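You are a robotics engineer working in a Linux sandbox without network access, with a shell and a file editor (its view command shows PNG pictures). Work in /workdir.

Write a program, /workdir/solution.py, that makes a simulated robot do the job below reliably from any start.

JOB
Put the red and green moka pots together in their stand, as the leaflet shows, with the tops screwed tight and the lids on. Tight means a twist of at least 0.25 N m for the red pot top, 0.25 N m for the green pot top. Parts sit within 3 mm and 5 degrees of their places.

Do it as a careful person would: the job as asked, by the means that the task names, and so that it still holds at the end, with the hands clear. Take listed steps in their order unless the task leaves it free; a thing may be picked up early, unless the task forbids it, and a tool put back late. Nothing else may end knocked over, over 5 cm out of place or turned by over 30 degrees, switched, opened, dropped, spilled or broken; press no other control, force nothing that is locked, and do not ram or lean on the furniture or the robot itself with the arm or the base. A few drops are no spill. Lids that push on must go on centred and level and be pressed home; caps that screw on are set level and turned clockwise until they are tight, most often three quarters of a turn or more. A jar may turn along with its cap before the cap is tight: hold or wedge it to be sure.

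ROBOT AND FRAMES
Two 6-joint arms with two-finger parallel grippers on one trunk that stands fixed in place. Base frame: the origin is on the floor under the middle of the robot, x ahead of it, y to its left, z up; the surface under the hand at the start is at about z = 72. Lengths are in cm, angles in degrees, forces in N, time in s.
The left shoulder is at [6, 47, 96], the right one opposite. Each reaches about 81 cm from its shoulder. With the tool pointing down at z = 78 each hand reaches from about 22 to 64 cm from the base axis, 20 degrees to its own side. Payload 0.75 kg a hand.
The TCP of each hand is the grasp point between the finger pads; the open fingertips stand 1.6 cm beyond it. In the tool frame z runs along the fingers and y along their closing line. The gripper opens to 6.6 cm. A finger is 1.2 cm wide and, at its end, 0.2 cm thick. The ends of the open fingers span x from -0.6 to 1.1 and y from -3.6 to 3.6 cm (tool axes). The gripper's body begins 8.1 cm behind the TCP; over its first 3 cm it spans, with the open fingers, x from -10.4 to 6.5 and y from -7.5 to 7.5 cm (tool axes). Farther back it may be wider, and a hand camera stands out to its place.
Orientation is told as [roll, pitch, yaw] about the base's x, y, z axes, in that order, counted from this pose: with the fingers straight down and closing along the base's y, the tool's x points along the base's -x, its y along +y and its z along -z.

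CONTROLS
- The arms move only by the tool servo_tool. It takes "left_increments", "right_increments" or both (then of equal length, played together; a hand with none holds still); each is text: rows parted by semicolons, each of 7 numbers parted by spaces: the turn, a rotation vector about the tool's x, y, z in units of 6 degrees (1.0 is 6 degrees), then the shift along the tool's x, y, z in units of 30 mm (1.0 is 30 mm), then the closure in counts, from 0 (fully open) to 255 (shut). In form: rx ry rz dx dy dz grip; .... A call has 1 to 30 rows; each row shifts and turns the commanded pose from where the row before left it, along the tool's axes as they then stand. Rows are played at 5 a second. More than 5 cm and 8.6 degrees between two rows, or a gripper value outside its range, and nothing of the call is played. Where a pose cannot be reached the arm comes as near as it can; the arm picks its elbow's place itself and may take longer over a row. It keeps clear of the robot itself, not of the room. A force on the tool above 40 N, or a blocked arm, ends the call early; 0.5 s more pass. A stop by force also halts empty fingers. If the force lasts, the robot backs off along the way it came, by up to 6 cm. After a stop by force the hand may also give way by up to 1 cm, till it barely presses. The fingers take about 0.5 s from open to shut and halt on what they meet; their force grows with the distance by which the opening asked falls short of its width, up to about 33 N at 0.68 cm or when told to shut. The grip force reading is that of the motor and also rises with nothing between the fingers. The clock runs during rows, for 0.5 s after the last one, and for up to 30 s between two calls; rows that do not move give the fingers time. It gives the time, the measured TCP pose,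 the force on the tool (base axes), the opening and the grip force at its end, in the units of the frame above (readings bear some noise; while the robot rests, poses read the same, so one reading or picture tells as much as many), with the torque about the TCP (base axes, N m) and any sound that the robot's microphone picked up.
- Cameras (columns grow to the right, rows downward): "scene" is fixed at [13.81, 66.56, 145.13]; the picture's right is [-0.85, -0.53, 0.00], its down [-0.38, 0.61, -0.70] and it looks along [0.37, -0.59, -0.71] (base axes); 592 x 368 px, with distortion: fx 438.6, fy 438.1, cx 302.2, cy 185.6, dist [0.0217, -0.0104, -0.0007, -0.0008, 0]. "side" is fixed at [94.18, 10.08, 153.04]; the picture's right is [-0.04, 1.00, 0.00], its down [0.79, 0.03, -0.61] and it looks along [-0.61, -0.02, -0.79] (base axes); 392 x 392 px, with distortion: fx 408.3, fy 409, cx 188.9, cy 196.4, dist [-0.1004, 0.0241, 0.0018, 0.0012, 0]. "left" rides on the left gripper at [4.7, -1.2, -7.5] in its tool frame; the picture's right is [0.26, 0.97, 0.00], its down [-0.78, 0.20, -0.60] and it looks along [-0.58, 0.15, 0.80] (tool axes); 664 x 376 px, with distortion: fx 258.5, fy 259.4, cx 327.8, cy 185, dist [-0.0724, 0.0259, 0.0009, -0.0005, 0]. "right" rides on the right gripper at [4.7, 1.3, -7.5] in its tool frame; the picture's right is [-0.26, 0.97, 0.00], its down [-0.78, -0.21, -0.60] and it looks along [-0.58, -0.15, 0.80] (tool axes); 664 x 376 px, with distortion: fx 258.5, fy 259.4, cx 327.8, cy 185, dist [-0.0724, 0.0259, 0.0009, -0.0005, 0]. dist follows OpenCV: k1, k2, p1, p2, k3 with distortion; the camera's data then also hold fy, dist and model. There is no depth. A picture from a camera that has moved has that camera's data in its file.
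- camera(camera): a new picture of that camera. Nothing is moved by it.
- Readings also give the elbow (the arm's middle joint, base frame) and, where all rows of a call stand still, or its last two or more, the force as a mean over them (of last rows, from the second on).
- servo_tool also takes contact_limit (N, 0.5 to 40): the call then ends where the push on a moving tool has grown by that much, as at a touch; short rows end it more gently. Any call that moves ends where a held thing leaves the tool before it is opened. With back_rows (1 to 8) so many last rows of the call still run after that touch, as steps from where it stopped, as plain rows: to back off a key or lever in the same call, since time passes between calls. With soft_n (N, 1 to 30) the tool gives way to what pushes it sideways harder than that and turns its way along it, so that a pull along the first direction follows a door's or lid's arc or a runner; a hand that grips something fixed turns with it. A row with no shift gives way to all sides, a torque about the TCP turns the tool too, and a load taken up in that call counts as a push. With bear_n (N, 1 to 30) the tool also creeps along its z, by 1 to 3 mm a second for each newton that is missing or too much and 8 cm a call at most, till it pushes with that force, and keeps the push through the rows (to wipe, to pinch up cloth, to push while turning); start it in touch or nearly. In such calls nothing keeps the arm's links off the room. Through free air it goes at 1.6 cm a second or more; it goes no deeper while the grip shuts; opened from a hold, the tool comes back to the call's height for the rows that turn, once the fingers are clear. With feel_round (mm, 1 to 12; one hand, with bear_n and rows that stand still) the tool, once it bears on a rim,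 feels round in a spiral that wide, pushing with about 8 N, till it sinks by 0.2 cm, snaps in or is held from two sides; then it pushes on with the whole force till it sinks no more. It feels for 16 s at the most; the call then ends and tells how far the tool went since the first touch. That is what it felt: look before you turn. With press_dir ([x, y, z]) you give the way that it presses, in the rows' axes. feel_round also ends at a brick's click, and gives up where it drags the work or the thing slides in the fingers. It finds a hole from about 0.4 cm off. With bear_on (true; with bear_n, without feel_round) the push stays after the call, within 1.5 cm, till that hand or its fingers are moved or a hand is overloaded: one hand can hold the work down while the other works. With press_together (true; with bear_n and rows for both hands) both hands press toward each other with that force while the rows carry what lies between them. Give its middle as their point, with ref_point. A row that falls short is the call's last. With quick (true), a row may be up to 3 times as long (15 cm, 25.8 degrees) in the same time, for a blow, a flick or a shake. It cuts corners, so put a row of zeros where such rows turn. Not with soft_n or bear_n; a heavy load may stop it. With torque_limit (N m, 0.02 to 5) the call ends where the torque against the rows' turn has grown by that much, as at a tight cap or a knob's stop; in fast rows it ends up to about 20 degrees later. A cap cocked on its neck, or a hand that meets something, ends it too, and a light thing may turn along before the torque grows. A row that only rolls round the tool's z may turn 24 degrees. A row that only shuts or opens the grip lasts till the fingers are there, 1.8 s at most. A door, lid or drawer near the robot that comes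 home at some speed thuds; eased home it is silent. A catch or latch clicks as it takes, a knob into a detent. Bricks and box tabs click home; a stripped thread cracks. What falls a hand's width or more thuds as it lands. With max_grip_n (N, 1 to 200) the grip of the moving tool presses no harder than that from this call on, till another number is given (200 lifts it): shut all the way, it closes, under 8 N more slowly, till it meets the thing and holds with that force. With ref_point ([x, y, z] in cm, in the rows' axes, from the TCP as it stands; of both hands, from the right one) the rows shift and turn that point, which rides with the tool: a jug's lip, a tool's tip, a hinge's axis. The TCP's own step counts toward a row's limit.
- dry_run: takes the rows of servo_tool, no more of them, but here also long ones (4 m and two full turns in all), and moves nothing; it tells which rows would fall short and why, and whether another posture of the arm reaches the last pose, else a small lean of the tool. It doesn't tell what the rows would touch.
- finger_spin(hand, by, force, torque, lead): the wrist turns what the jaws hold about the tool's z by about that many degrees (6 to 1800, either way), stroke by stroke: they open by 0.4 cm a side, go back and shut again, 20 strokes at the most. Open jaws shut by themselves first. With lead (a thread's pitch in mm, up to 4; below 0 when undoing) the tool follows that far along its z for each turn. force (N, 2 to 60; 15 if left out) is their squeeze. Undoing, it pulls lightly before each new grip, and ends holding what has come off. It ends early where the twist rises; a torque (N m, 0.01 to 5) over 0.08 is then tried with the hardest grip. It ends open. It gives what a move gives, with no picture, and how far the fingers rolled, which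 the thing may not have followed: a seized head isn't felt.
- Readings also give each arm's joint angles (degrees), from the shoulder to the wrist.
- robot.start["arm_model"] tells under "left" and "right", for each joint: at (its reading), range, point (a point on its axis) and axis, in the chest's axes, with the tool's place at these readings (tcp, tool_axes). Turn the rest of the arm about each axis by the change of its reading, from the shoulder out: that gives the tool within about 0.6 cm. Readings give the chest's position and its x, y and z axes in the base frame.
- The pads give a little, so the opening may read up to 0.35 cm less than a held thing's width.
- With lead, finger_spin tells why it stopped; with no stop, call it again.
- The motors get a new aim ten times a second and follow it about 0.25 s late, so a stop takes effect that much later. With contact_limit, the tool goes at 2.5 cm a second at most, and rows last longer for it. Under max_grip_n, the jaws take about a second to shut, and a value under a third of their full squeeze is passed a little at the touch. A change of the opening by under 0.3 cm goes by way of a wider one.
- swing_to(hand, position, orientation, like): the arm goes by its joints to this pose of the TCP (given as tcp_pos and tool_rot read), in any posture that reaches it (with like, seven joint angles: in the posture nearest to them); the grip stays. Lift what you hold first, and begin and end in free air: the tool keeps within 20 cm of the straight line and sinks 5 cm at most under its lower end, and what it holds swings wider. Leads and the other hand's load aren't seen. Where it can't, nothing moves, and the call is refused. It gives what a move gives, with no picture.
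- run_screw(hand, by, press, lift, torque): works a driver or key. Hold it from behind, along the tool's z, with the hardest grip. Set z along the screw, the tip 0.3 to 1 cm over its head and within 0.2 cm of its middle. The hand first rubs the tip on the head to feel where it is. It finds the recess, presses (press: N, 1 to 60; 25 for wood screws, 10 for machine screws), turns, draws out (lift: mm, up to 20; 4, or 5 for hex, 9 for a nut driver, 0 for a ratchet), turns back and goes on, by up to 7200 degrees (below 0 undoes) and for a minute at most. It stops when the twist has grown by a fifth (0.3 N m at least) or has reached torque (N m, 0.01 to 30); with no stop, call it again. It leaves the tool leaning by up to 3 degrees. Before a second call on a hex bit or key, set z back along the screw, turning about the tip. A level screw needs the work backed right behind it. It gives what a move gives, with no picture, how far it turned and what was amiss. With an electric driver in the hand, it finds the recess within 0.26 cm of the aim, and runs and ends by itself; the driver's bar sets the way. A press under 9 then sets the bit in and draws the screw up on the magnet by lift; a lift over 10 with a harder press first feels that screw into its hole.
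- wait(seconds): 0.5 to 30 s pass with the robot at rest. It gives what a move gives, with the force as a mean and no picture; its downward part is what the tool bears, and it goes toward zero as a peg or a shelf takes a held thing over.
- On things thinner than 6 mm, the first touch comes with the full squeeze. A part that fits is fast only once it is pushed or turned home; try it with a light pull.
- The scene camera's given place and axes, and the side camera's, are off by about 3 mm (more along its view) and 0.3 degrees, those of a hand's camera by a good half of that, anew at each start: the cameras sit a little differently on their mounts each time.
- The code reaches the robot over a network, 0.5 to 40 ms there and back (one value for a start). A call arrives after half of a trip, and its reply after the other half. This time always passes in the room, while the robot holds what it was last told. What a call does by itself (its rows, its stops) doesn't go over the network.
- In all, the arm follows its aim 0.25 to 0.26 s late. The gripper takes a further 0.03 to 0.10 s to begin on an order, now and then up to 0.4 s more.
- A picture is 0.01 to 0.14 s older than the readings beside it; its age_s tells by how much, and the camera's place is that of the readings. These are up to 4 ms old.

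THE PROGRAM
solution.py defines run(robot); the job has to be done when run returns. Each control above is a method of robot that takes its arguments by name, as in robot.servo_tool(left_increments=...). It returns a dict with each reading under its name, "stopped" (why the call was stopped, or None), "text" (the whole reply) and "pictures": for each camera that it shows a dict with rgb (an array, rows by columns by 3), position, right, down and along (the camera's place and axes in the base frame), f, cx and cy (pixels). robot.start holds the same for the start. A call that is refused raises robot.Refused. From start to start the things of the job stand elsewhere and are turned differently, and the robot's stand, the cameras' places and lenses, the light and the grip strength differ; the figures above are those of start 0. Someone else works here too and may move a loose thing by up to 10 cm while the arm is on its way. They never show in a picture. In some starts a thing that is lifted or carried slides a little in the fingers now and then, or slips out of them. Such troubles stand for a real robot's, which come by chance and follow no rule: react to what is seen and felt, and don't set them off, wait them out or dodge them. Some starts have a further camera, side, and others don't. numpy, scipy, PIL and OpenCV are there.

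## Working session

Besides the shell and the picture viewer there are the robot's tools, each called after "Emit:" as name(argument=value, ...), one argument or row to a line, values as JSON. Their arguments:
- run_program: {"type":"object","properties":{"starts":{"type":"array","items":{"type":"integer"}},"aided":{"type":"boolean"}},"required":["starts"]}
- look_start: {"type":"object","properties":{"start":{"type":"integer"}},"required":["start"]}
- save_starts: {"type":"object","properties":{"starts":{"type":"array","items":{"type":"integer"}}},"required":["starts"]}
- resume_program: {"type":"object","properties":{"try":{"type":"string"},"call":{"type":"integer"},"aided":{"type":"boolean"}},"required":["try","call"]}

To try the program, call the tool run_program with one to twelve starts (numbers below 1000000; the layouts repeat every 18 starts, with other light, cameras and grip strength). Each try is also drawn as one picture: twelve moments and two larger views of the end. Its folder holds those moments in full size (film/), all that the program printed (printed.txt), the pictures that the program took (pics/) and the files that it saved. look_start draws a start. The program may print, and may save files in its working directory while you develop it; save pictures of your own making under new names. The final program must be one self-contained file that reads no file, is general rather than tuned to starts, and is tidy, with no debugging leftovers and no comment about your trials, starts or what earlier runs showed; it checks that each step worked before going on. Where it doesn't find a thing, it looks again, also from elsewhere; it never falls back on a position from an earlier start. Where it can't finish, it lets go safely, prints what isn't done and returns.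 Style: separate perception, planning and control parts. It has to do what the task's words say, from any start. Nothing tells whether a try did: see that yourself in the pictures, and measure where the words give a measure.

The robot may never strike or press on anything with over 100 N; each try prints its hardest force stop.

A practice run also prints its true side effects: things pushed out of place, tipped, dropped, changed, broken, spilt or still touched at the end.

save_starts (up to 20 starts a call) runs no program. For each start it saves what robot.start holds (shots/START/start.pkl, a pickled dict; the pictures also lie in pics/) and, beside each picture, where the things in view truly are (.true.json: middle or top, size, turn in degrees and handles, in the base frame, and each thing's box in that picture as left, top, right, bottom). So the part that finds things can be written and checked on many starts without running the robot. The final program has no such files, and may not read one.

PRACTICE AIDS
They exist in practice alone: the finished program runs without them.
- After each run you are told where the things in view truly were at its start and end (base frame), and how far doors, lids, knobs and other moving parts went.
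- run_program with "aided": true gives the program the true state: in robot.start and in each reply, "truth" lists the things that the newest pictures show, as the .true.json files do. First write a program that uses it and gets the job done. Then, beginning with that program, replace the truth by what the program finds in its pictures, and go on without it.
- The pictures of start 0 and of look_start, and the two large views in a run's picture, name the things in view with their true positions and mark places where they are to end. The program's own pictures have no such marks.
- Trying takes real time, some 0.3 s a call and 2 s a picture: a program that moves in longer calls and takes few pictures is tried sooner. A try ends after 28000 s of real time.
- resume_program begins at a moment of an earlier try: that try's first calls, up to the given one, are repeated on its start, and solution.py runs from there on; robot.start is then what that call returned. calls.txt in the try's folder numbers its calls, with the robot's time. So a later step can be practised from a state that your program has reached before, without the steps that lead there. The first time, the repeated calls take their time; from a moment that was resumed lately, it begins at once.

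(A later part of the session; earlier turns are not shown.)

```bash
cd /workdir && cat src/a_geometry.py src/a2_things.py src/x_arm.py
```

```text
import collections
import itertools
import math
from dataclasses import dataclass, replace

import cv2
import numpy as np
from scipy import ndimage, sparse
from scipy.optimize import linear_sum_assignment
from scipy.sparse import csgraph
from scipy.spatial.transform import Rotation

# ======================================================================================
# Geometry and kinematics (cm and radians, unless a name or comment says degrees)
# ======================================================================================

UP = np.array([0.0, 0.0, 1.0])
TOOL_DOWN = np.diag([-1.0, 1.0, -1.0])
MOVING_JOINTS = [0, 1, 3, 4, 5, 6]
rad, deg, norm = np.radians, np.degrees, np.linalg.norm
ROLL_RANGE = rad(166)  # of the last joint, either way, with some to spare


def turn(vector):
    """Rotation matrix of a rotation vector."""
    return cv2.Rodrigues(np.asarray(vector, float))[0]


def turn_of(matrix):
    """Rotation vector of a rotation matrix."""
    return Rotation.from_matrix(matrix).as_rotvec()


def nearest_rotation(matrix):
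    left, _, right = np.linalg.svd(matrix)
    return left @ right


def wrap(angle):
    return (angle + np.pi) % (2 * np.pi) - np.pi


def bearing(vector):
    return math.atan2(vector[1], vector[0])


def level(angle):
    """Level unit vector with this bearing."""
    return np.array([math.cos(angle), math.sin(angle), 0.0])


def at_height(point, z):
    return np.array([point[0], point[1], z], float)


def hand_yaw(axes):
    """The bearing that the hand's camera faces."""
    return bearing(axes[:, 1]) - np.pi / 2


def hand_axes(yaw, lean=0.0):
    """Tool axes with the camera facing `yaw` and the fingers leaning that way by `lean`."""
    return turn(UP * yaw) @ turn([0.0, -lean, 0.0]) @ TOOL_DOWN


@dataclass
class Pose:
    point: np.ndarray
    axes: np.ndarray

    def to_world(self, local):
        return self.point + np.asarray(local) @ self.axes.T

    def to_local(self, world):
        return (np.asarray(world) - self.point) @ self.axes

    def shifted(self, shift):
        return Pose(self.point + shift, self.axes)

    def turned(self, vector, about):
        rotation = turn(vector)
        return Pose(about + rotation @ (self.point - about), rotation @ self.axes)

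    def __matmul__(self, local):
        return Pose(self.to_world(local.point), self.axes @ local.axes)

    @property
    def inverse(self):
        return Pose(-self.point @ self.axes, self.axes.T)

    @property
    def yaw(self):
        return bearing(self.axes[:, 0])

    @property
    def tilt(self):
        return math.acos(min(1.0, abs(self.axes[2, 2])))

    def error_to(self, other):
        return np.r_[other.point - self.point, turn_of(other.axes @ self.axes.T)]


def upright(point, yaw=0.0):
    return Pose(np.array(point, float), turn(UP * yaw))


class Chain:
    """The six joints of one arm."""

    def __init__(self, model, chest):
        self.home = rad(np.array(model["at"])[MOVING_JOINTS])
        self.limits = rad(np.array(model["range"])[MOVING_JOINTS])
        self.points = chest.to_world(np.array(model["point"])[MOVING_JOINTS])
        axes = np.array(model["axis"])[MOVING_JOINTS] @ chest.axes.T
        self.axes = axes / norm(axes, axis=1)[:, None]
        tool_axes = nearest_rotation(chest.axes @ np.array(model["tool_axes"]).T)
        self.tool = Pose(chest.to_world(model["tcp"]), tool_axes)
        self.shoulder, elbow, wrist = self.points[[1, 2, 4]]
        self.span = norm(elbow - self.shoulder) + norm(wrist - elbow)
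        self.hand_length = norm(self.tool.point - wrist)

    def state(self, joints):
        """Tool pose, Jacobian and a point on each joint's axis."""
        rotation, shift = np.eye(3), np.zeros(3)
        axes, points = np.zeros((6, 3)), np.zeros((6, 3))
        for i in range(6):
            axes[i], points[i] = rotation @ self.axes[i], rotation @ self.points[i] + shift
            rotation = rotation @ turn(self.axes[i] * (joints[i] - self.home[i]))
            shift = points[i] - rotation @ self.points[i]
        pose = Pose(rotation @ self.tool.point + shift, rotation @ self.tool.axes)
        return pose, np.vstack([np.cross(axes, pose.point - points).T, axes.T]), points

    def pose(self, joints):
        return self.state(joints)[0]

    def solve(self, pose, seed):
        """Joint angles near `seed` that bring the tool to `pose`, or as near as they can."""
        joints = np.array(seed, float)
        for _ in range(40):
            reached, jacobian, _ = self.state(joints)
            error = reached.error_to(pose)
            if np.abs(error).max() < 1e-5:
                break
            step = np.linalg.solve(jacobian.T @ jacobian + 1e-4 * np.eye(6), jacobian.T @ error)
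            joints = np.clip(joints + step * min(1.0, 0.25 / np.abs(step).max()), *self.limits.T)
        return joints

    def wrist(self, pose):
        return pose.point - self.hand_length * pose.axes[:, 2]

    def slack(self, pose):
        """How much farther the arm could stretch with the hand turned as in `pose`."""
        return self.span - norm(self.wrist(pose) - self.shoulder)

    def heading(self, point):
        return bearing(point - self.shoulder)

    def roll(self, pose):
        """About the angle of the last joint in `pose`."""
        return wrap(hand_yaw(pose.axes) - self.heading(self.wrist(pose)))

    def line(self, start, end, step):
        """Poses on the straight way, `step` cm apart, with the roll kept inside the wrist's range."""
        swing = self.roll(end) - self.roll(start)
        swing += wrap(self.heading(self.wrist(end)) - self.heading(self.wrist(start)))
        tilt, shift = turn_of(turn(-UP * swing) @ end.axes @ start.axes.T), end.point - start.point
        count = max(1, math.ceil(norm(shift) / step), math.ceil(math.hypot(swing, norm(tilt)) / rad(7.0)))
        return [self.drawn_in(Pose(start.point + shift * share,
                                   turn(UP * swing * share) @ turn(tilt * share) @ start.axes), 0.5)
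                for share in np.arange(1, count + 1) / count]

    def drawn_in(self, pose, slack):
        """The pose, shifted toward the shoulder if the arm would have less slack than that."""
        offset = self.wrist(pose) - self.shoulder
        excess = norm(offset[:2]) - math.sqrt(max((self.span - slack) ** 2 - offset[2] ** 2, 0.0))
        return pose.shifted(-level(bearing(offset)) * max(excess, 0.0))


# ======================================================================================
# The things of the job
# ======================================================================================

SIZES = ("large", "small")  # the red pot and the green pot
KINDS = ("boiler", "funnel", "gasket", "plate", "top", "lid")  # in the leaflet's order


@dataclass(frozen=True)
class Shape:
    """A round part. Heights count from its foot."""
    kind: str
    size: str
    radius: float
    height: float
    rings: tuple        # radius and height of the edges that show from above
    seat: float         # height of its foot over the board when it has been set in its place
    entry: float        # how far over its seat it meets the part under it
    held_width: float
    held_height: float  # where the pads touch it
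    tip_height: float   # of the fingertips when they hold it
    squeeze: float      # N

    def __str__(self):
        return f"{self.size} {self.kind}"

    @property
    def overlap(self):
        """How far the fingers reach down beside it."""
        return self.height - self.tip_height


def pot_shapes(size):
    neck, tall, top = (2.4, 6.2, 7.4) if size == "large" else (2.0, 5.4, 6.4)
    cup, rim = tall - 0.92, tall + 1.5
    return [
        Shape("boiler", size, neck + 0.6, tall, ((neck + 0.02, tall), (neck - 0.22, tall)),
              1.5, 0.9, 2 * neck + 1.1, tall - 2.2, tall - 2.8, 20),
        Shape("funnel", size, neck, cup, ((neck + 0.035, cup), (neck - 0.36, cup)),
              2.5, 3.0, 2 * neck - 0.15, cup - 0.05, cup - 0.55, 12),
        Shape("gasket", size, neck + 0.25, 0.8, ((neck + 0.27, 0.78), (neck - 0.44, 0.55)),
              rim - 0.3, 0.4, 2 * neck + 0.45, 0.5, 0.18, 12),
        Shape("plate", size, neck - 0.15, 1.2, ((neck - 0.15, 0.15),),
              rim + 0.3, 0.3, 1.1, 0.85, 0.4, 12),
        Shape("top", size, neck + 0.7, top, ((neck + 0.71, top), (neck + 0.47, top), (0.42, top - 1.2)),
              rim - 0.85, 1.4, 2 * neck + 1.3, top - 0.3, top - 2.4, 30),
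        Shape("lid", size, neck + 0.7, 3.1, ((neck + 0.7, 0.8), (0.57, 3.1)),
              rim + top - 2.0, 0.7, 1.5, 2.6, 1.8, 20)]


SHAPES = {(shape.kind, size): shape for size in SIZES for shape in pot_shapes(size)}
HANDLE_LENGTH = 3.2  # beyond a top's rim
THREAD_TRAVEL = 0.5  # how far a top sinks as it is screwed on

STAND_SIZE, POCKET_FLOOR = (21.0, 8.4, 2.4), 1.5
POCKETS = {"large": (-6.0, 3.07), "small": (6.0, 2.67)}  # place along the stand, radius

BOARD_SIZE = (54.0, 33.0)
HOLDERS = ((5.0, -11.5, 0.0), (-5.0, -11.5, 0.0))  # on the board, for the funnels
RAILS = ((14.0, -11.5, 0.0), (-14.0, -11.5, 0.0))  # on the board, for the filter plates
HOLDER_RADIUS, HOLDER_HEIGHT, RAIL_HEIGHT = 1.5, 1.6, 0.7


# ======================================================================================
# Control: one arm
# ======================================================================================

ROW_SHIFT, ROW_TURN = 3.0, rad(6.0)
SHOULDER = 1
SINKING_LEAD = rad(0.45)       # what the shoulder's command must be ahead for it to sink
RISING_LEAD = rad(-0.036)      # the same for rising, for each cm of reach


class Arm:
    """Moves one hand in the calibrated frame and takes its pictures."""

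    def __init__(self, robot, readings, side):
        self.robot, self.readings, self.side = robot, readings, side
        chest = Pose(np.array(readings["chest position"]), nearest_rotation(np.array(readings["chest axes"]).T))
        self.chain = Chain(readings["arm_model"][side], chest)
        self.calibration = Calibration(self.chain)
        self.closure = 0
        self.forget_command()

    def read(self, name):
        return self.readings[f"{self.side}_{name}"]

    @property
    def read_pose(self):
        axes = Rotation.from_euler("xyz", self.read("tool_rot"), degrees=True).as_matrix() @ TOOL_DOWN
        return Pose(np.array(self.read("tcp_pos")), axes)

    @property
    def joints(self):
        """The joints' readings, refined by the finer reading of the tool's pose."""
        joints = rad(np.array(self.read("joint angles"))[MOVING_JOINTS])
        pose, jacobian, _ = self.chain.state(joints)
        weight = np.r_[[rad(0.03) / 0.01] * 3, [1.0] * 3]
        rows = np.vstack([jacobian * weight[:, None], np.eye(6)])
        wanted = np.r_[pose.error_to(self.read_pose) * weight, np.zeros(6)]
        return joints + np.linalg.lstsq(rows, wanted, rcond=None)[0]

    @property
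    def pose(self):
        return self.calibration.tool(self.joints)

    @property
    def opening(self):
        return self.read("grip_width")

    @property
    def push(self):
        """The upward force on the tool, with the joints' friction in it."""
        return self.read("contact_force")[2]

    def look(self):
        return self.view(self.robot.camera(camera=self.side)["pictures"][self.side])

    def view(self, picture):
        view = HandView(picture, self.side, self.joints, self.read_pose, self.opening)
        self.calibration.place(view)
        return view

    def play(self, commands, **options):
        """Plays a list of joint commands, a row or more each. Returns why it stopped, if it did."""
        rows, last = [], self.chain.pose(self.command)
        for joints in commands:
            pose = self.chain.pose(joints)
            shift, spin = pose.point - last.point, turn_of(last.axes.T @ pose.axes)
            count = max(1, math.ceil(norm(shift) / 4.5), math.ceil(deg(norm(spin)) / 8.0))
            for i in range(count):
                local = shift @ last.axes @ turn(spin * i / count)
                numbers = np.r_[spin / ROW_TURN, local / ROW_SHIFT] / count
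                rows.append(" ".join(f"{n:.5f}" for n in numbers))
            last = pose
        stopped = self.send(rows, **options)
        if not stopped:
            self.command = commands[-1]
        return stopped

    def send(self, rows, **options):
        for first in range(0, len(rows), 30):
            increments = "; ".join(f"{row} {self.closure}" for row in rows[first:first + 30])
            reply = self.robot.servo_tool(**{f"{self.side}_increments": increments}, **options)
            self.readings.update(reply)
            if reply["stopped"]:
                self.forget_command()
                return reply["stopped"]
        return None

    def forget_command(self):
        self.command, self.command_known = self.joints, False

    def shoulder_lead(self, joints, sinking):
        wrist = self.chain.wrist(self.chain.pose(joints))
        return SINKING_LEAD if sinking else RISING_LEAD * norm((wrist - self.chain.shoulder)[:2])

    def follow(self, poses, fine=False, rest=0, **options):
        """Goes through the poses, with the shoulder's friction made up for.

        With `fine`, the trim that the other joints have been given stays.
        """
        offsets, last = self.calibration.offsets, self.joints
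        trim, commands = self.command - last, []
        for pose in poses:
            joints = self.chain.solve(pose, last + offsets) - offsets
            change = joints[SHOULDER] - last[SHOULDER]
            if abs(change) > rad(0.1):
                lead = self.shoulder_lead(joints, change > 0)
                if abs(lead - trim[SHOULDER]) > rad(0.6) or not fine:
                    trim[SHOULDER] = lead
                    if not commands:
                        commands.append(last + trim)
            if not fine:
                trim[np.arange(6) != SHOULDER] *= 0.5
            commands.append(joints + trim)
            last = joints
        before = self.joints
        stopped = self.play(commands + commands[-1:] * rest, **options)
        travel = (self.joints - before)[SHOULDER]
        if not (stopped or self.command_known) and abs(travel) > rad(1.0):
            self.command, self.command_known = self.joints, True
            self.command[SHOULDER] += trim[SHOULDER]
        return stopped

    def move(self, pose, step=3.0, **options):
        """Goes straight to `pose`, `step` cm a row, rolling the way that the wrist's range allows."""
        return self.follow(self.chain.line(self.pose, pose, step), **options)

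    def error(self, goal, tip):
        """How far the point `tip` of the tool frame, and the tool's axes, are from `goal`."""
        pose = self.pose
        return np.r_[goal.to_world(tip) - pose.to_world(tip), pose.error_to(goal)[3:]]

    def nudge(self, error, tip, sink=0.0, gain=0.6):
        """One small step against the error, sideways and in angle, and `sink` cm down."""
        pose, jacobian, _ = self.chain.state(self.joints + self.calibration.offsets)
        jacobian[:3] += np.cross(jacobian[3:].T, pose.axes @ tip).T
        step = np.linalg.solve(jacobian, [0, 0, -sink, 0, 0, 0])
        weight = 1 / np.r_[0.04, 0.04, 0.4, rad([0.6, 0.6, 0.6])]
        rows = np.vstack([jacobian * weight[:, None], np.diag(1 / rad([1.0, 0.01, 1.0, 1.0, 1.0, 1.0]))])
        wanted = np.r_[error * [1, 1, 0, 1, 1, 1] * weight, np.zeros(6)]
        return self.play([self.command + step + gain * np.linalg.lstsq(rows, wanted, rcond=None)[0]])

    def settle(self, goal, tip=(0, 0, 0), within=0.06, angle=rad(0.8), tries=10):
        """Brings the point `tip` of the tool frame over or under where `goal` has it."""
        for attempt in range(tries + 1):
            error = self.error(goal, tip)
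            if norm(error[:2]) < within and norm(error[3:]) < angle:
                return True
            if attempt == tries or self.nudge(error, tip):
                return False

    def sink(self, goal, tip=(0, 0, 0), within=0.1, force=3.5, step=0.25):
        """Sinks to `goal` in small steps, keeping in line, unless it meets something first.

        Returns the height that is left.
        """
        waited, pushes = 0, [self.push]
        for _ in range(80):
            error = self.error(goal, tip)
            if -error[2] < 0.08 or self.push > 1.5 * max(np.median(pushes), 2.5) + force:
                break
            waited = waited + 1 if norm(error[:2]) > within and waited < 3 else 0
            if self.nudge(error, tip, 0.0 if waited else min(step, max(-error[2] * 0.7, 0.1))):
                break
            pushes.append(self.push)
        return -self.error(goal, tip)[2]

    def rise(self, height, tip=(0, 0, 0), step=0.5):
        """Rises in small steps, keeping in line."""
        goal, command = self.pose.shifted(UP * height), self.command.copy()
        command[SHOULDER] = self.joints[SHOULDER] + 0.8 * self.shoulder_lead(self.joints, False)
        stopped = self.play([command])
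        for _ in range(30):
            error = self.error(goal, tip)
            if stopped or error[2] < 0.1:
                break
            stopped = self.nudge(error, tip, -step)
        return stopped

    def relax(self):
        """Stops pressing on whatever the hand touches."""
        return self.play([self.joints])

    @property
    def roll_room(self):
        """How far the hand can still roll clockwise."""
        return self.chain.roll(self.pose) + ROLL_RANGE

    def roll(self, angle, speed, pause=0, **options):
        """Rolls the hand clockwise, `speed` a row, after so many still rows."""
        count = math.ceil(angle / speed)
        stopped = self.send(["0 0 0 0 0 0"] * pause + [f"0 0 {angle / count / ROW_TURN:.4f} 0 0 0"] * count, **options)
        self.forget_command()
        return stopped

    def aim_opening(self, width):
        """Sets the opening that the fingers take with the next move."""
        self.closure = int(np.clip(round(255 * (1 - width / OPEN_WIDTH)), 0, 255))

    def set_opening(self, width, force=200):
        self.aim_opening(width)
        return self.play([self.command], max_grip_n=force)
```

```bash
cd /workdir && cat src/p_plan.py
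```

```text
# ======================================================================================
# Planning: what is where, and how the hands get there
# ======================================================================================

OPEN_WIDTH, TIP_DEPTH = 6.6, 1.6
FINGERTIP = np.array([0.0, 0.0, TIP_DEPTH])
PAD = np.array([(x, 0.0, z) for x in np.linspace(-0.6, 0.7, 9) for z in np.linspace(-2.0, TIP_DEPTH, 25)])
LINE_OF_SIGHT = np.array([-0.35, 0.0, 0.94])  # the part of the picture that the fingers leave free
CAMERA_PLACE = np.array([4.7, 0.0, -7.5])
BODY_EDGE = np.array([-10.4, 0.0, -8.1])  # the lowest point of the gripper's body when it leans
EASY_REACH = 56.5  # from the shoulder, for a hand that points straight down

# Aim ahead of the board's middle and toward the arm's own side; the hand's height; then in
# degrees its yaw from the arm's heading, its lean and its sideways tilt.
SURVEY = [(0, 16, 24, 0, -28, 0), (6, 16, 20, 55, -10, 12), (-4, 16, 24, 115, -15, 0),
          (-8, 4, 21, 60, -15, -15), (0, 0, 26, 0, -20, -10), (0, -14, 25, 0, -5, 0),
          (10, -4, 19, 15, 12, 15), (-6, 0, 20, -45, -5, 15), (-4, 14, 25, -120, -10, 10),
          (4, 16, 22, -60, -15, -15), (14, 16, 19, 0, 15, -12)]
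SURVEY_SHIFTS = np.array([(0.0, 0.0, 0.0), (-4.0, 5.0, -1.0), (3.0, -5.0, 2.0)])  # for looking again

# The lean in degrees that counts as one unit of trouble, and the trouble of setting a part down on the way.
EASY_LEAN = {"boiler": 12, "funnel": 14, "gasket": 11, "plate": 14, "top": 12, "lid": 16}
RELAY_COST = {"boiler": 4, "funnel": 12, "gasket": 3, "plate": 4, "top": 4, "lid": 3}


def hand_points(opening):
    """Points on the outside of the fingers, the gripper's body and its camera, in the tool frame."""
    depths = (-6.0, -3.7, TIP_DEPTH)
    points = []
    for z in np.linspace(-6.0, TIP_DEPTH, 11):
        front, back, thick = (np.interp(z, depths, v) for v in ((-3.5, -2.9, -0.6), (1.9, 1.9, 0.9), (4, 2.6, 0.3)))
        points += [(x, sign * (opening / 2 + y), z) for x in np.linspace(front, back, 4)
                   for y in (0, thick) for sign in (1, -1)]
    points += [(x, y, -8.1) for x in np.linspace(-10.4, 6.5, 10) for y in np.linspace(-7.5, 7.5, 9)]
    points += [(x, y, -6.8) for x in (3.0, 5.0, 7.0) for y in np.linspace(-3.5, 3.5, 5)]
    return np.array(points)


def hull_points(shape):
    """Points round a part, in its own frame."""
    points = Outline.rings([(shape.radius, 0.0), (shape.radius, shape.rings[0][1]), (0.8, shape.height)], 0.8).points
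    if shape.kind == "top":
        points = np.vstack([points, [(shape.radius + HANDLE_LENGTH, 0, z) for z in (2.0, shape.height)]])
    return points


def open_width(width):
    """How wide the fingers open beside a thing of this width."""
    return min(OPEN_WIDTH, width + 1.5)


def look_height(shape):
    """How far over its grip on a part the hand stops to look at it."""
    return max(3.5, shape.overlap + 2.0)


def hand_pose(shape, foot, yaw, lean):
    """Where the hand is when it holds the part that stands upright at `foot`."""
    axes = hand_axes(yaw, lean)
    pad = PAD @ axes.T
    height = shape.tip_height - pad[:, 2].min()
    touching = np.abs(pad[:, 2] + height - shape.held_height) < 0.2
    return Pose(foot + at_height(-pad[touching].mean(0), height), axes)


class Obstacles:
    """Upright cylinders, each as x, y, radius and the height of its top."""

    def __init__(self, cylinders):
        self.cylinders = np.array(cylinders, float).reshape(-1, 4)

    def clearance(self, points):
        x, y, radius, top = self.cylinders[self.cylinders[:, 3] > points[:, 2].min() - 4].T
        gaps = np.maximum(np.hypot(points[:, :1] - x, points[:, 1:2] - y) - radius, points[:, 2:] - top)
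        return gaps.min(initial=4.0)

    def headroom(self, points, aside):
        """How far the points are above whatever is under them or within `aside`."""
        x, y, radius, top = self.cylinders.T
        near = np.hypot(points[:, :1] - x, points[:, 1:2] - y) < radius + aside
        return (points[:, 2:] - top)[near].min(initial=np.inf)


class Bench:
    """What is known about the things."""

    def __init__(self, board, stand, parts):
        self.board, self.stand, self.parts, self.placed = board, stand, parts, set()
        self.floor = board.pose.point[2]

    def stack(self, size):
        """The parts of a pot that are in their places, from the bottom up."""
        return [self.parts[SHAPES[kind, size]] for kind in KINDS if SHAPES[kind, size] in self.placed]

    def loose(self):
        """The parts that aren't in their places yet, in the leaflet's order."""
        return [self.parts[SHAPES[kind, size]] for kind in KINDS for size in SIZES
                if SHAPES[kind, size] not in self.placed]

    def base(self, size):
        """The thing that the next part of a pot goes onto."""
        return ([self.stand] + self.stack(size))[-1]

    def pocket(self, size):
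        return self.stand.pose.to_world([POCKETS[size][0], 0, 0])

    def axis(self, size):
        return self.base(size).pose.point if self.stack(size) else self.pocket(size)

    def seat(self, shape):
        return at_height(self.axis(shape.size), self.floor + shape.seat)

    def align_stack(self, size, point):
        for part in self.stack(size):
            part.pose = upright(at_height(point, part.pose.point[2]), part.pose.yaw)

    def settle(self, part):
        """Counts a part as placed if it sits right on its seat. Tells whether it does."""
        shape, seat = part.shape, self.seat(part.shape)
        if norm((part.middle - seat)[:2]) > 0.35 or abs(part.pose.point[2] - seat[2]) > 0.35 or part.pose.tilt > rad(4.5):
            return False
        middle, part.pose = part.middle, upright(seat, part.pose.yaw)
        self.placed.add(shape)
        self.align_stack(shape.size, middle)
        return True

    def move_stand(self, pose):
        for shape in self.placed:
            self.parts[shape].pose = pose @ self.stand.pose.inverse @ self.parts[shape].pose
        self.stand.pose = pose

    def obstacles(self, without=()):
        cylinders = []

        def add(pose, places, radius, height):
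            cylinders.extend((x, y, radius, z + height) for x, y, z in pose.to_world(np.array(places, float)))

        add(self.board.pose, HOLDERS, HOLDER_RADIUS, HOLDER_HEIGHT)
        add(self.board.pose, [np.add(rail, (0, y, 0)) for rail in RAILS for y in (-2, 0, 2)], 1.4, RAIL_HEIGHT)
        if self.stand not in without:
            add(self.stand.pose, [(x, y, 0) for x in np.linspace(-9.3, 9.3, 11) for y in (-3, 0, 3)], 1.45, STAND_SIZE[2])
        for shape, part in self.parts.items():
            if part not in without:
                add(part.pose, [(0, 0, 0)], shape.radius, shape.height)
                if shape.kind == "top":
                    add(part.pose, [(shape.radius + x, 0, 0) for x in (0.7, 1.7, 2.7)], 0.7, shape.height - 0.4)
        return Obstacles(cylinders)

    def free_spots(self, part):
        """Places on the board where a part can be set down."""
        obstacles = self.obstacles([part])
        room = part.shape.radius + (HANDLE_LENGTH + 0.7 if part.shape.kind == "top" else 1.5)
        x, y, radius, _ = obstacles.cylinders.T
        spots = self.board.pose.to_world([(x, y, 0.0) for x in range(-22, 23, 2) for y in range(-12, 13, 2)])
        return [spot for spot in spots if (np.hypot(spot[0] - x, spot[1] - y) - radius).min() > room]


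@dataclass
class Move:
    """How one hand takes a part and sets it down."""
    cost: float
    side: str
    lean: float
    pick_yaw: float
    place_yaw: float
    spot: np.ndarray = None  # where it is set down on the way, if it can't go straight to its seat


@dataclass
class Hold:
    """A part in a hand."""
    part: Thing
    move: Move
    grasp: Pose        # of the part, in the tool frame
    view: View = None  # shows what the hand and the part hide from the camera

    def hand_pose(self, foot, yaw):
        """Where the hand is, with this yaw, when the part stands upright at `foot`."""
        return upright(foot, yaw - hand_yaw(self.grasp.axes.T)) @ self.grasp.inverse


class Planner:
    def __init__(self, chains, bench):
        self.chains, self.bench = chains, bench

    def best_yaw(self, side, shape, foot, lean, obstacles, handle=None):
        """The cost and the yaw of the best way to have the hand at a part that stands at `foot`."""
        chain, points, best = self.chains[side], hand_points(open_width(shape.held_width)), (np.inf, 0.0)
        for offset in sorted(range(-140, 141, 10), key=abs):
            yaw = chain.heading(foot) + rad(offset)
            cost = (offset / 90) ** 2 * (1 + (lean / rad(15)) ** 2)
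            if handle is not None:
                askew = abs(wrap(2 * (yaw - handle))) / 2
                cost += (askew / rad(35)) ** 2 if askew < rad(45) else np.inf
            if cost >= best[0]:
                continue
            pose = hand_pose(shape, foot, yaw, lean)
            slack = min(chain.slack(pose), chain.slack(pose.shifted(UP * 10)) + 0.5)
            if slack > 1.3 and pose.to_world(BODY_EDGE)[2] > self.bench.floor + 1.0:
                clearance = obstacles.clearance(pose.to_world(points))
                if clearance > 0.2:
                    cost += 0.6 * max(0.0, 3.0 - slack) ** 2 + 3.0 * max(0.0, 1.3 - clearance) ** 2
                    best = min(best, (cost, yaw))
        return best

    def direct_move(self, part, start, end):
        """The best move of a part from the pose `start` to the point `end` by one hand."""
        shape, bench = part.shape, self.bench
        obstacles = bench.obstacles([part, *bench.stack(shape.size)])
        handle = start.yaw if shape.kind == "top" and start is part.pose else None
        best = Move(np.inf, "", 0.0, 0.0, 0.0)
        for lean in range(0, 46, 3):
            for side in self.chains:
                cost = (lean / EASY_LEAN[shape.kind]) ** 2
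                if cost < best.cost:
                    pick, pick_yaw = self.best_yaw(side, shape, start.point, rad(lean), obstacles, handle)
                    place, place_yaw = self.best_yaw(side, shape, end, rad(lean), obstacles)
                    if cost + pick + place < best.cost:
                        best = Move(cost + pick + place, side, rad(lean), pick_yaw, place_yaw)
        return best

    def lean_cost(self, shape, start, end):
        """A quick guess at the cost of a direct move, from the distances alone."""
        distance = min(max(norm((point - chain.shoulder)[:2]) for point in (start, end))
                       for chain in self.chains.values())
        return (deg(math.asin(np.clip((distance - EASY_REACH) / 20, 0, 1))) / EASY_LEAN[shape.kind]) ** 2

    def move(self, part):
        """The next move that brings a part toward its seat, or None."""
        shape, seat = part.shape, self.bench.seat(part.shape)
        best, extra = self.direct_move(part, part.pose, seat), RELAY_COST[shape.kind]
        if best.cost > extra:
            spots = sorted(self.bench.free_spots(part), key=lambda spot: self.lean_cost(shape, part.pose.point, spot)
                           + self.lean_cost(shape, spot, seat))
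            for spot in spots[:12]:
                first = self.direct_move(part, part.pose, spot)
                cost = extra + first.cost + self.direct_move(part, upright(spot), seat).cost
                if cost < best.cost:
                    best = replace(first, cost=cost, spot=spot)
        return best if np.isfinite(best.cost) else None

    def destination(self, hold):
        """Where the held part goes, as a spot on the board or None for its seat, and the hand's yaw there."""
        part, move, bench = hold.part, hold.move, self.bench
        obstacles = bench.obstacles([part, *bench.stack(part.shape.size)])
        wanted = bench.seat(part.shape) if move.spot is None else move.spot
        spots = sorted(bench.free_spots(part), key=lambda spot: norm(spot - wanted))
        for spot in [None] * (move.spot is None) + spots:
            cost, yaw = self.best_yaw(move.side, part.shape, wanted if spot is None else spot, move.lean, obstacles)
            if np.isfinite(cost):
                return spot, yaw
        return None

    def screwing_side(self, point):
        """The arm whose shoulder is nearest to a point, and how far that is."""
        distance, side = min((norm((point - chain.shoulder)[:2]), side) for side, chain in self.chains.items())
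        return side, distance

    def screwing_grip(self, side, top):
        """The grip on a top, clear of its handle, from which the hand can roll farthest."""
        chain = self.chains[side]
        heading = chain.heading(top.pose.point)
        rolls = [wrap(top.pose.yaw + rad(half + askew) - heading) for half in (0, 180) for askew in range(-20, 21, 4)]
        point = top.pose.point + UP * (top.shape.tip_height + TIP_DEPTH)
        return Pose(point, hand_axes(heading + max(roll for roll in rolls if roll < ROLL_RANGE)))

    def stand_shift(self, home):
        """The shift of the empty stand that brings it within easy reach, keeping it near `home`."""
        bench = self.bench
        obstacles = bench.obstacles([bench.stand])
        edge = bench.stand.pose.to_world(Outline.rectangle(*STAND_SIZE[:2], -1.0, 1.0).points)
        room = min(0.8, obstacles.clearance(edge) - 0.1)

        def cost(shift):
            distances = [self.screwing_side(bench.axis(size) + shift)[1] for size in SIZES]
            moves = [min(self.lean_cost(part.shape, part.pose.point, bench.axis(part.shape.size) + shift),
                         RELAY_COST[part.shape.kind] + 1) for part in bench.loose()]
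            astray = min(norm(shift), norm((bench.stand.pose.point + shift - home)[:2]))
            return (sum(2 * max(0.0, distance - EASY_REACH) ** 2 for distance in distances) + 0.5 * sum(moves)
                    + 2.0 * shift.any() + 0.2 * norm(shift) + 20 * max(0.0, astray - 4.0))

        ticks = np.arange(-10, 10.1, 0.5)
        for shift in sorted((np.array([x, y, 0.0]) for x in ticks for y in ticks), key=cost):
            if all(obstacles.clearance(edge + shift * share) >= room for share in np.linspace(0, 1, 8)):
                return shift
        return np.zeros(3)

    def stand_grip(self, shift):
        """The side, pose and width of a pinch on the wall of one of the stand's pockets, or None."""
        stand, obstacles, options = self.bench.stand.pose, self.bench.obstacles([self.bench.stand]), []
        for along, radius in POCKETS.values():
            for outward, extent in (((0, 1, 0), STAND_SIZE[1] / 2), ((0, -1, 0), STAND_SIZE[1] / 2),
                                    ((np.sign(along), 0, 0), STAND_SIZE[0] / 2 - abs(along))):
                wall = stand.to_world(np.multiply(outward, (radius + extent) / 2) + [along, 0, POCKET_FLOOR + 0.25])
                for (side, chain), flip in itertools.product(self.chains.items(), (1, -1)):
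                    axes = hand_axes(bearing(stand.axes @ outward) + flip * np.pi / 2)
                    poses = [Pose(wall + UP * TIP_DEPTH + shift * share, axes) for share in (0, 0.5, 1)]
                    clearance = min(obstacles.clearance(pose.to_world(hand_points(3.5))) for pose in poses)
                    slack = min(chain.slack(pose.shifted(UP * 8)) for pose in poses)
                    if clearance > 0.5 and slack > 1.0 and abs(chain.roll(poses[0])) < rad(150):
                        merit = min(clearance, 2) + 0.3 * min(slack, 5) - 0.3 * abs(chain.roll(poses[0]))
                        options.append((merit, side, poses[0], extent - radius))
        return max(options, key=lambda option: option[0])[1:] if options else None

    def safe_height(self, poses, points, without=()):
        """How high the TCP must be in these poses for these points of the tool frame to clear the things."""
        swept = np.vstack([Pose(at_height(pose.point, 0.0), pose.axes).to_world(points) for pose in poses])
        return 2.0 - min(self.bench.obstacles(without).headroom(swept, 1.5), swept[:, 2].min() - self.bench.floor)

    def raised(self, pose, points, without=()):
        return Pose(at_height(pose.point, max(pose.point[2], self.safe_height([pose], points, without))), pose.axes)

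    def route(self, side, start, goal, points, without=()):
        """Poses that take these points of the tool frame up, over the things and down to `goal`."""
        chain = self.chains[side]
        way = [start] + chain.line(start, goal, 1.5)
        height = self.safe_height(way, points, without)
        if norm((goal.point - start.point)[:2]) > 10:  # someone may have put a tall part in the way
            tallest = max([part.shape.height for part in self.bench.loose()], default=0.0)
            height = max(height, self.bench.floor + tallest + 1.5 - min((points @ pose.axes[2]).min() for pose in way))
        up, over = (Pose(at_height(pose.point, max(pose.point[2], height)), pose.axes) for pose in (start, goal))
        near = Pose(at_height(goal.point, min(goal.point[2] + 2.0, over.point[2])), goal.axes)
        legs = ((start, up, 2.0), (up, over, 3.0), (over, near, 2.0), (near, goal, 0.7))
        return [pose for leg in legs for pose in chain.line(*leg)]

    def peek_pose(self, side, goal, points, view, target, without):
        """A pose near `goal` from which the camera sees the target's points past what the hand holds."""
        chain, options = self.chains[side], []
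        for back, aside in itertools.product((-3, -1.5, 0, 1.5), (-8, -6.5, -5, 0, 5, 6.5, 8)):
            shift = aside * goal.axes[:, 1] - back * level(hand_yaw(goal.axes))
            pose = chain.drawn_in(self.raised(goal.shifted(shift), points, without), 1.0)
            seen = view.sees(view.tool.to_world(pose.to_local(target))).mean()
            options.append((seen - 0.03 * norm(pose.point - goal.point), pose))
        return max(options, key=lambda option: option[0])[1]


def viewpoint(chain, aim, height, yaw, lean, tilt=0.0):
    """A pose from which the camera sees `aim`, drawn in toward the shoulder as far as needed."""
    mirror = np.sign(chain.shoulder[1])
    axes = hand_axes(chain.heading(aim) + mirror * rad(yaw), rad(lean)) @ turn([mirror * rad(tilt), 0, 0])
    sight, camera = axes @ LINE_OF_SIGHT, axes @ CAMERA_PLACE
    return chain.drawn_in(Pose(aim - camera + sight * (height + camera[2]) / sight[2], axes), 2.5)


def survey_poses(chain, middle):
    mirror = np.sign(chain.shoulder[1])
    return [viewpoint(chain, middle + [ahead, mirror * aside, 0], *rest) for ahead, aside, *rest in SURVEY]


def nearby_poses(chain, hand, point):
    """Poses over a point that look all round it, with the hand leaning as it does now."""
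    yaws = chain.heading(point) + rad([-120, 0, 120]) * (1 if chain.roll(hand) < 0 else -1)
    return [Pose(point + UP * 19.0 + 3.0 * level(yaw), turn(UP * (yaw - hand_yaw(hand.axes))) @ hand.axes)
            for yaw in yaws]


def parking_pose(chain):
    return Pose(chain.shoulder + [24.0, 0.0, 4.0], hand_axes(0.0))
```

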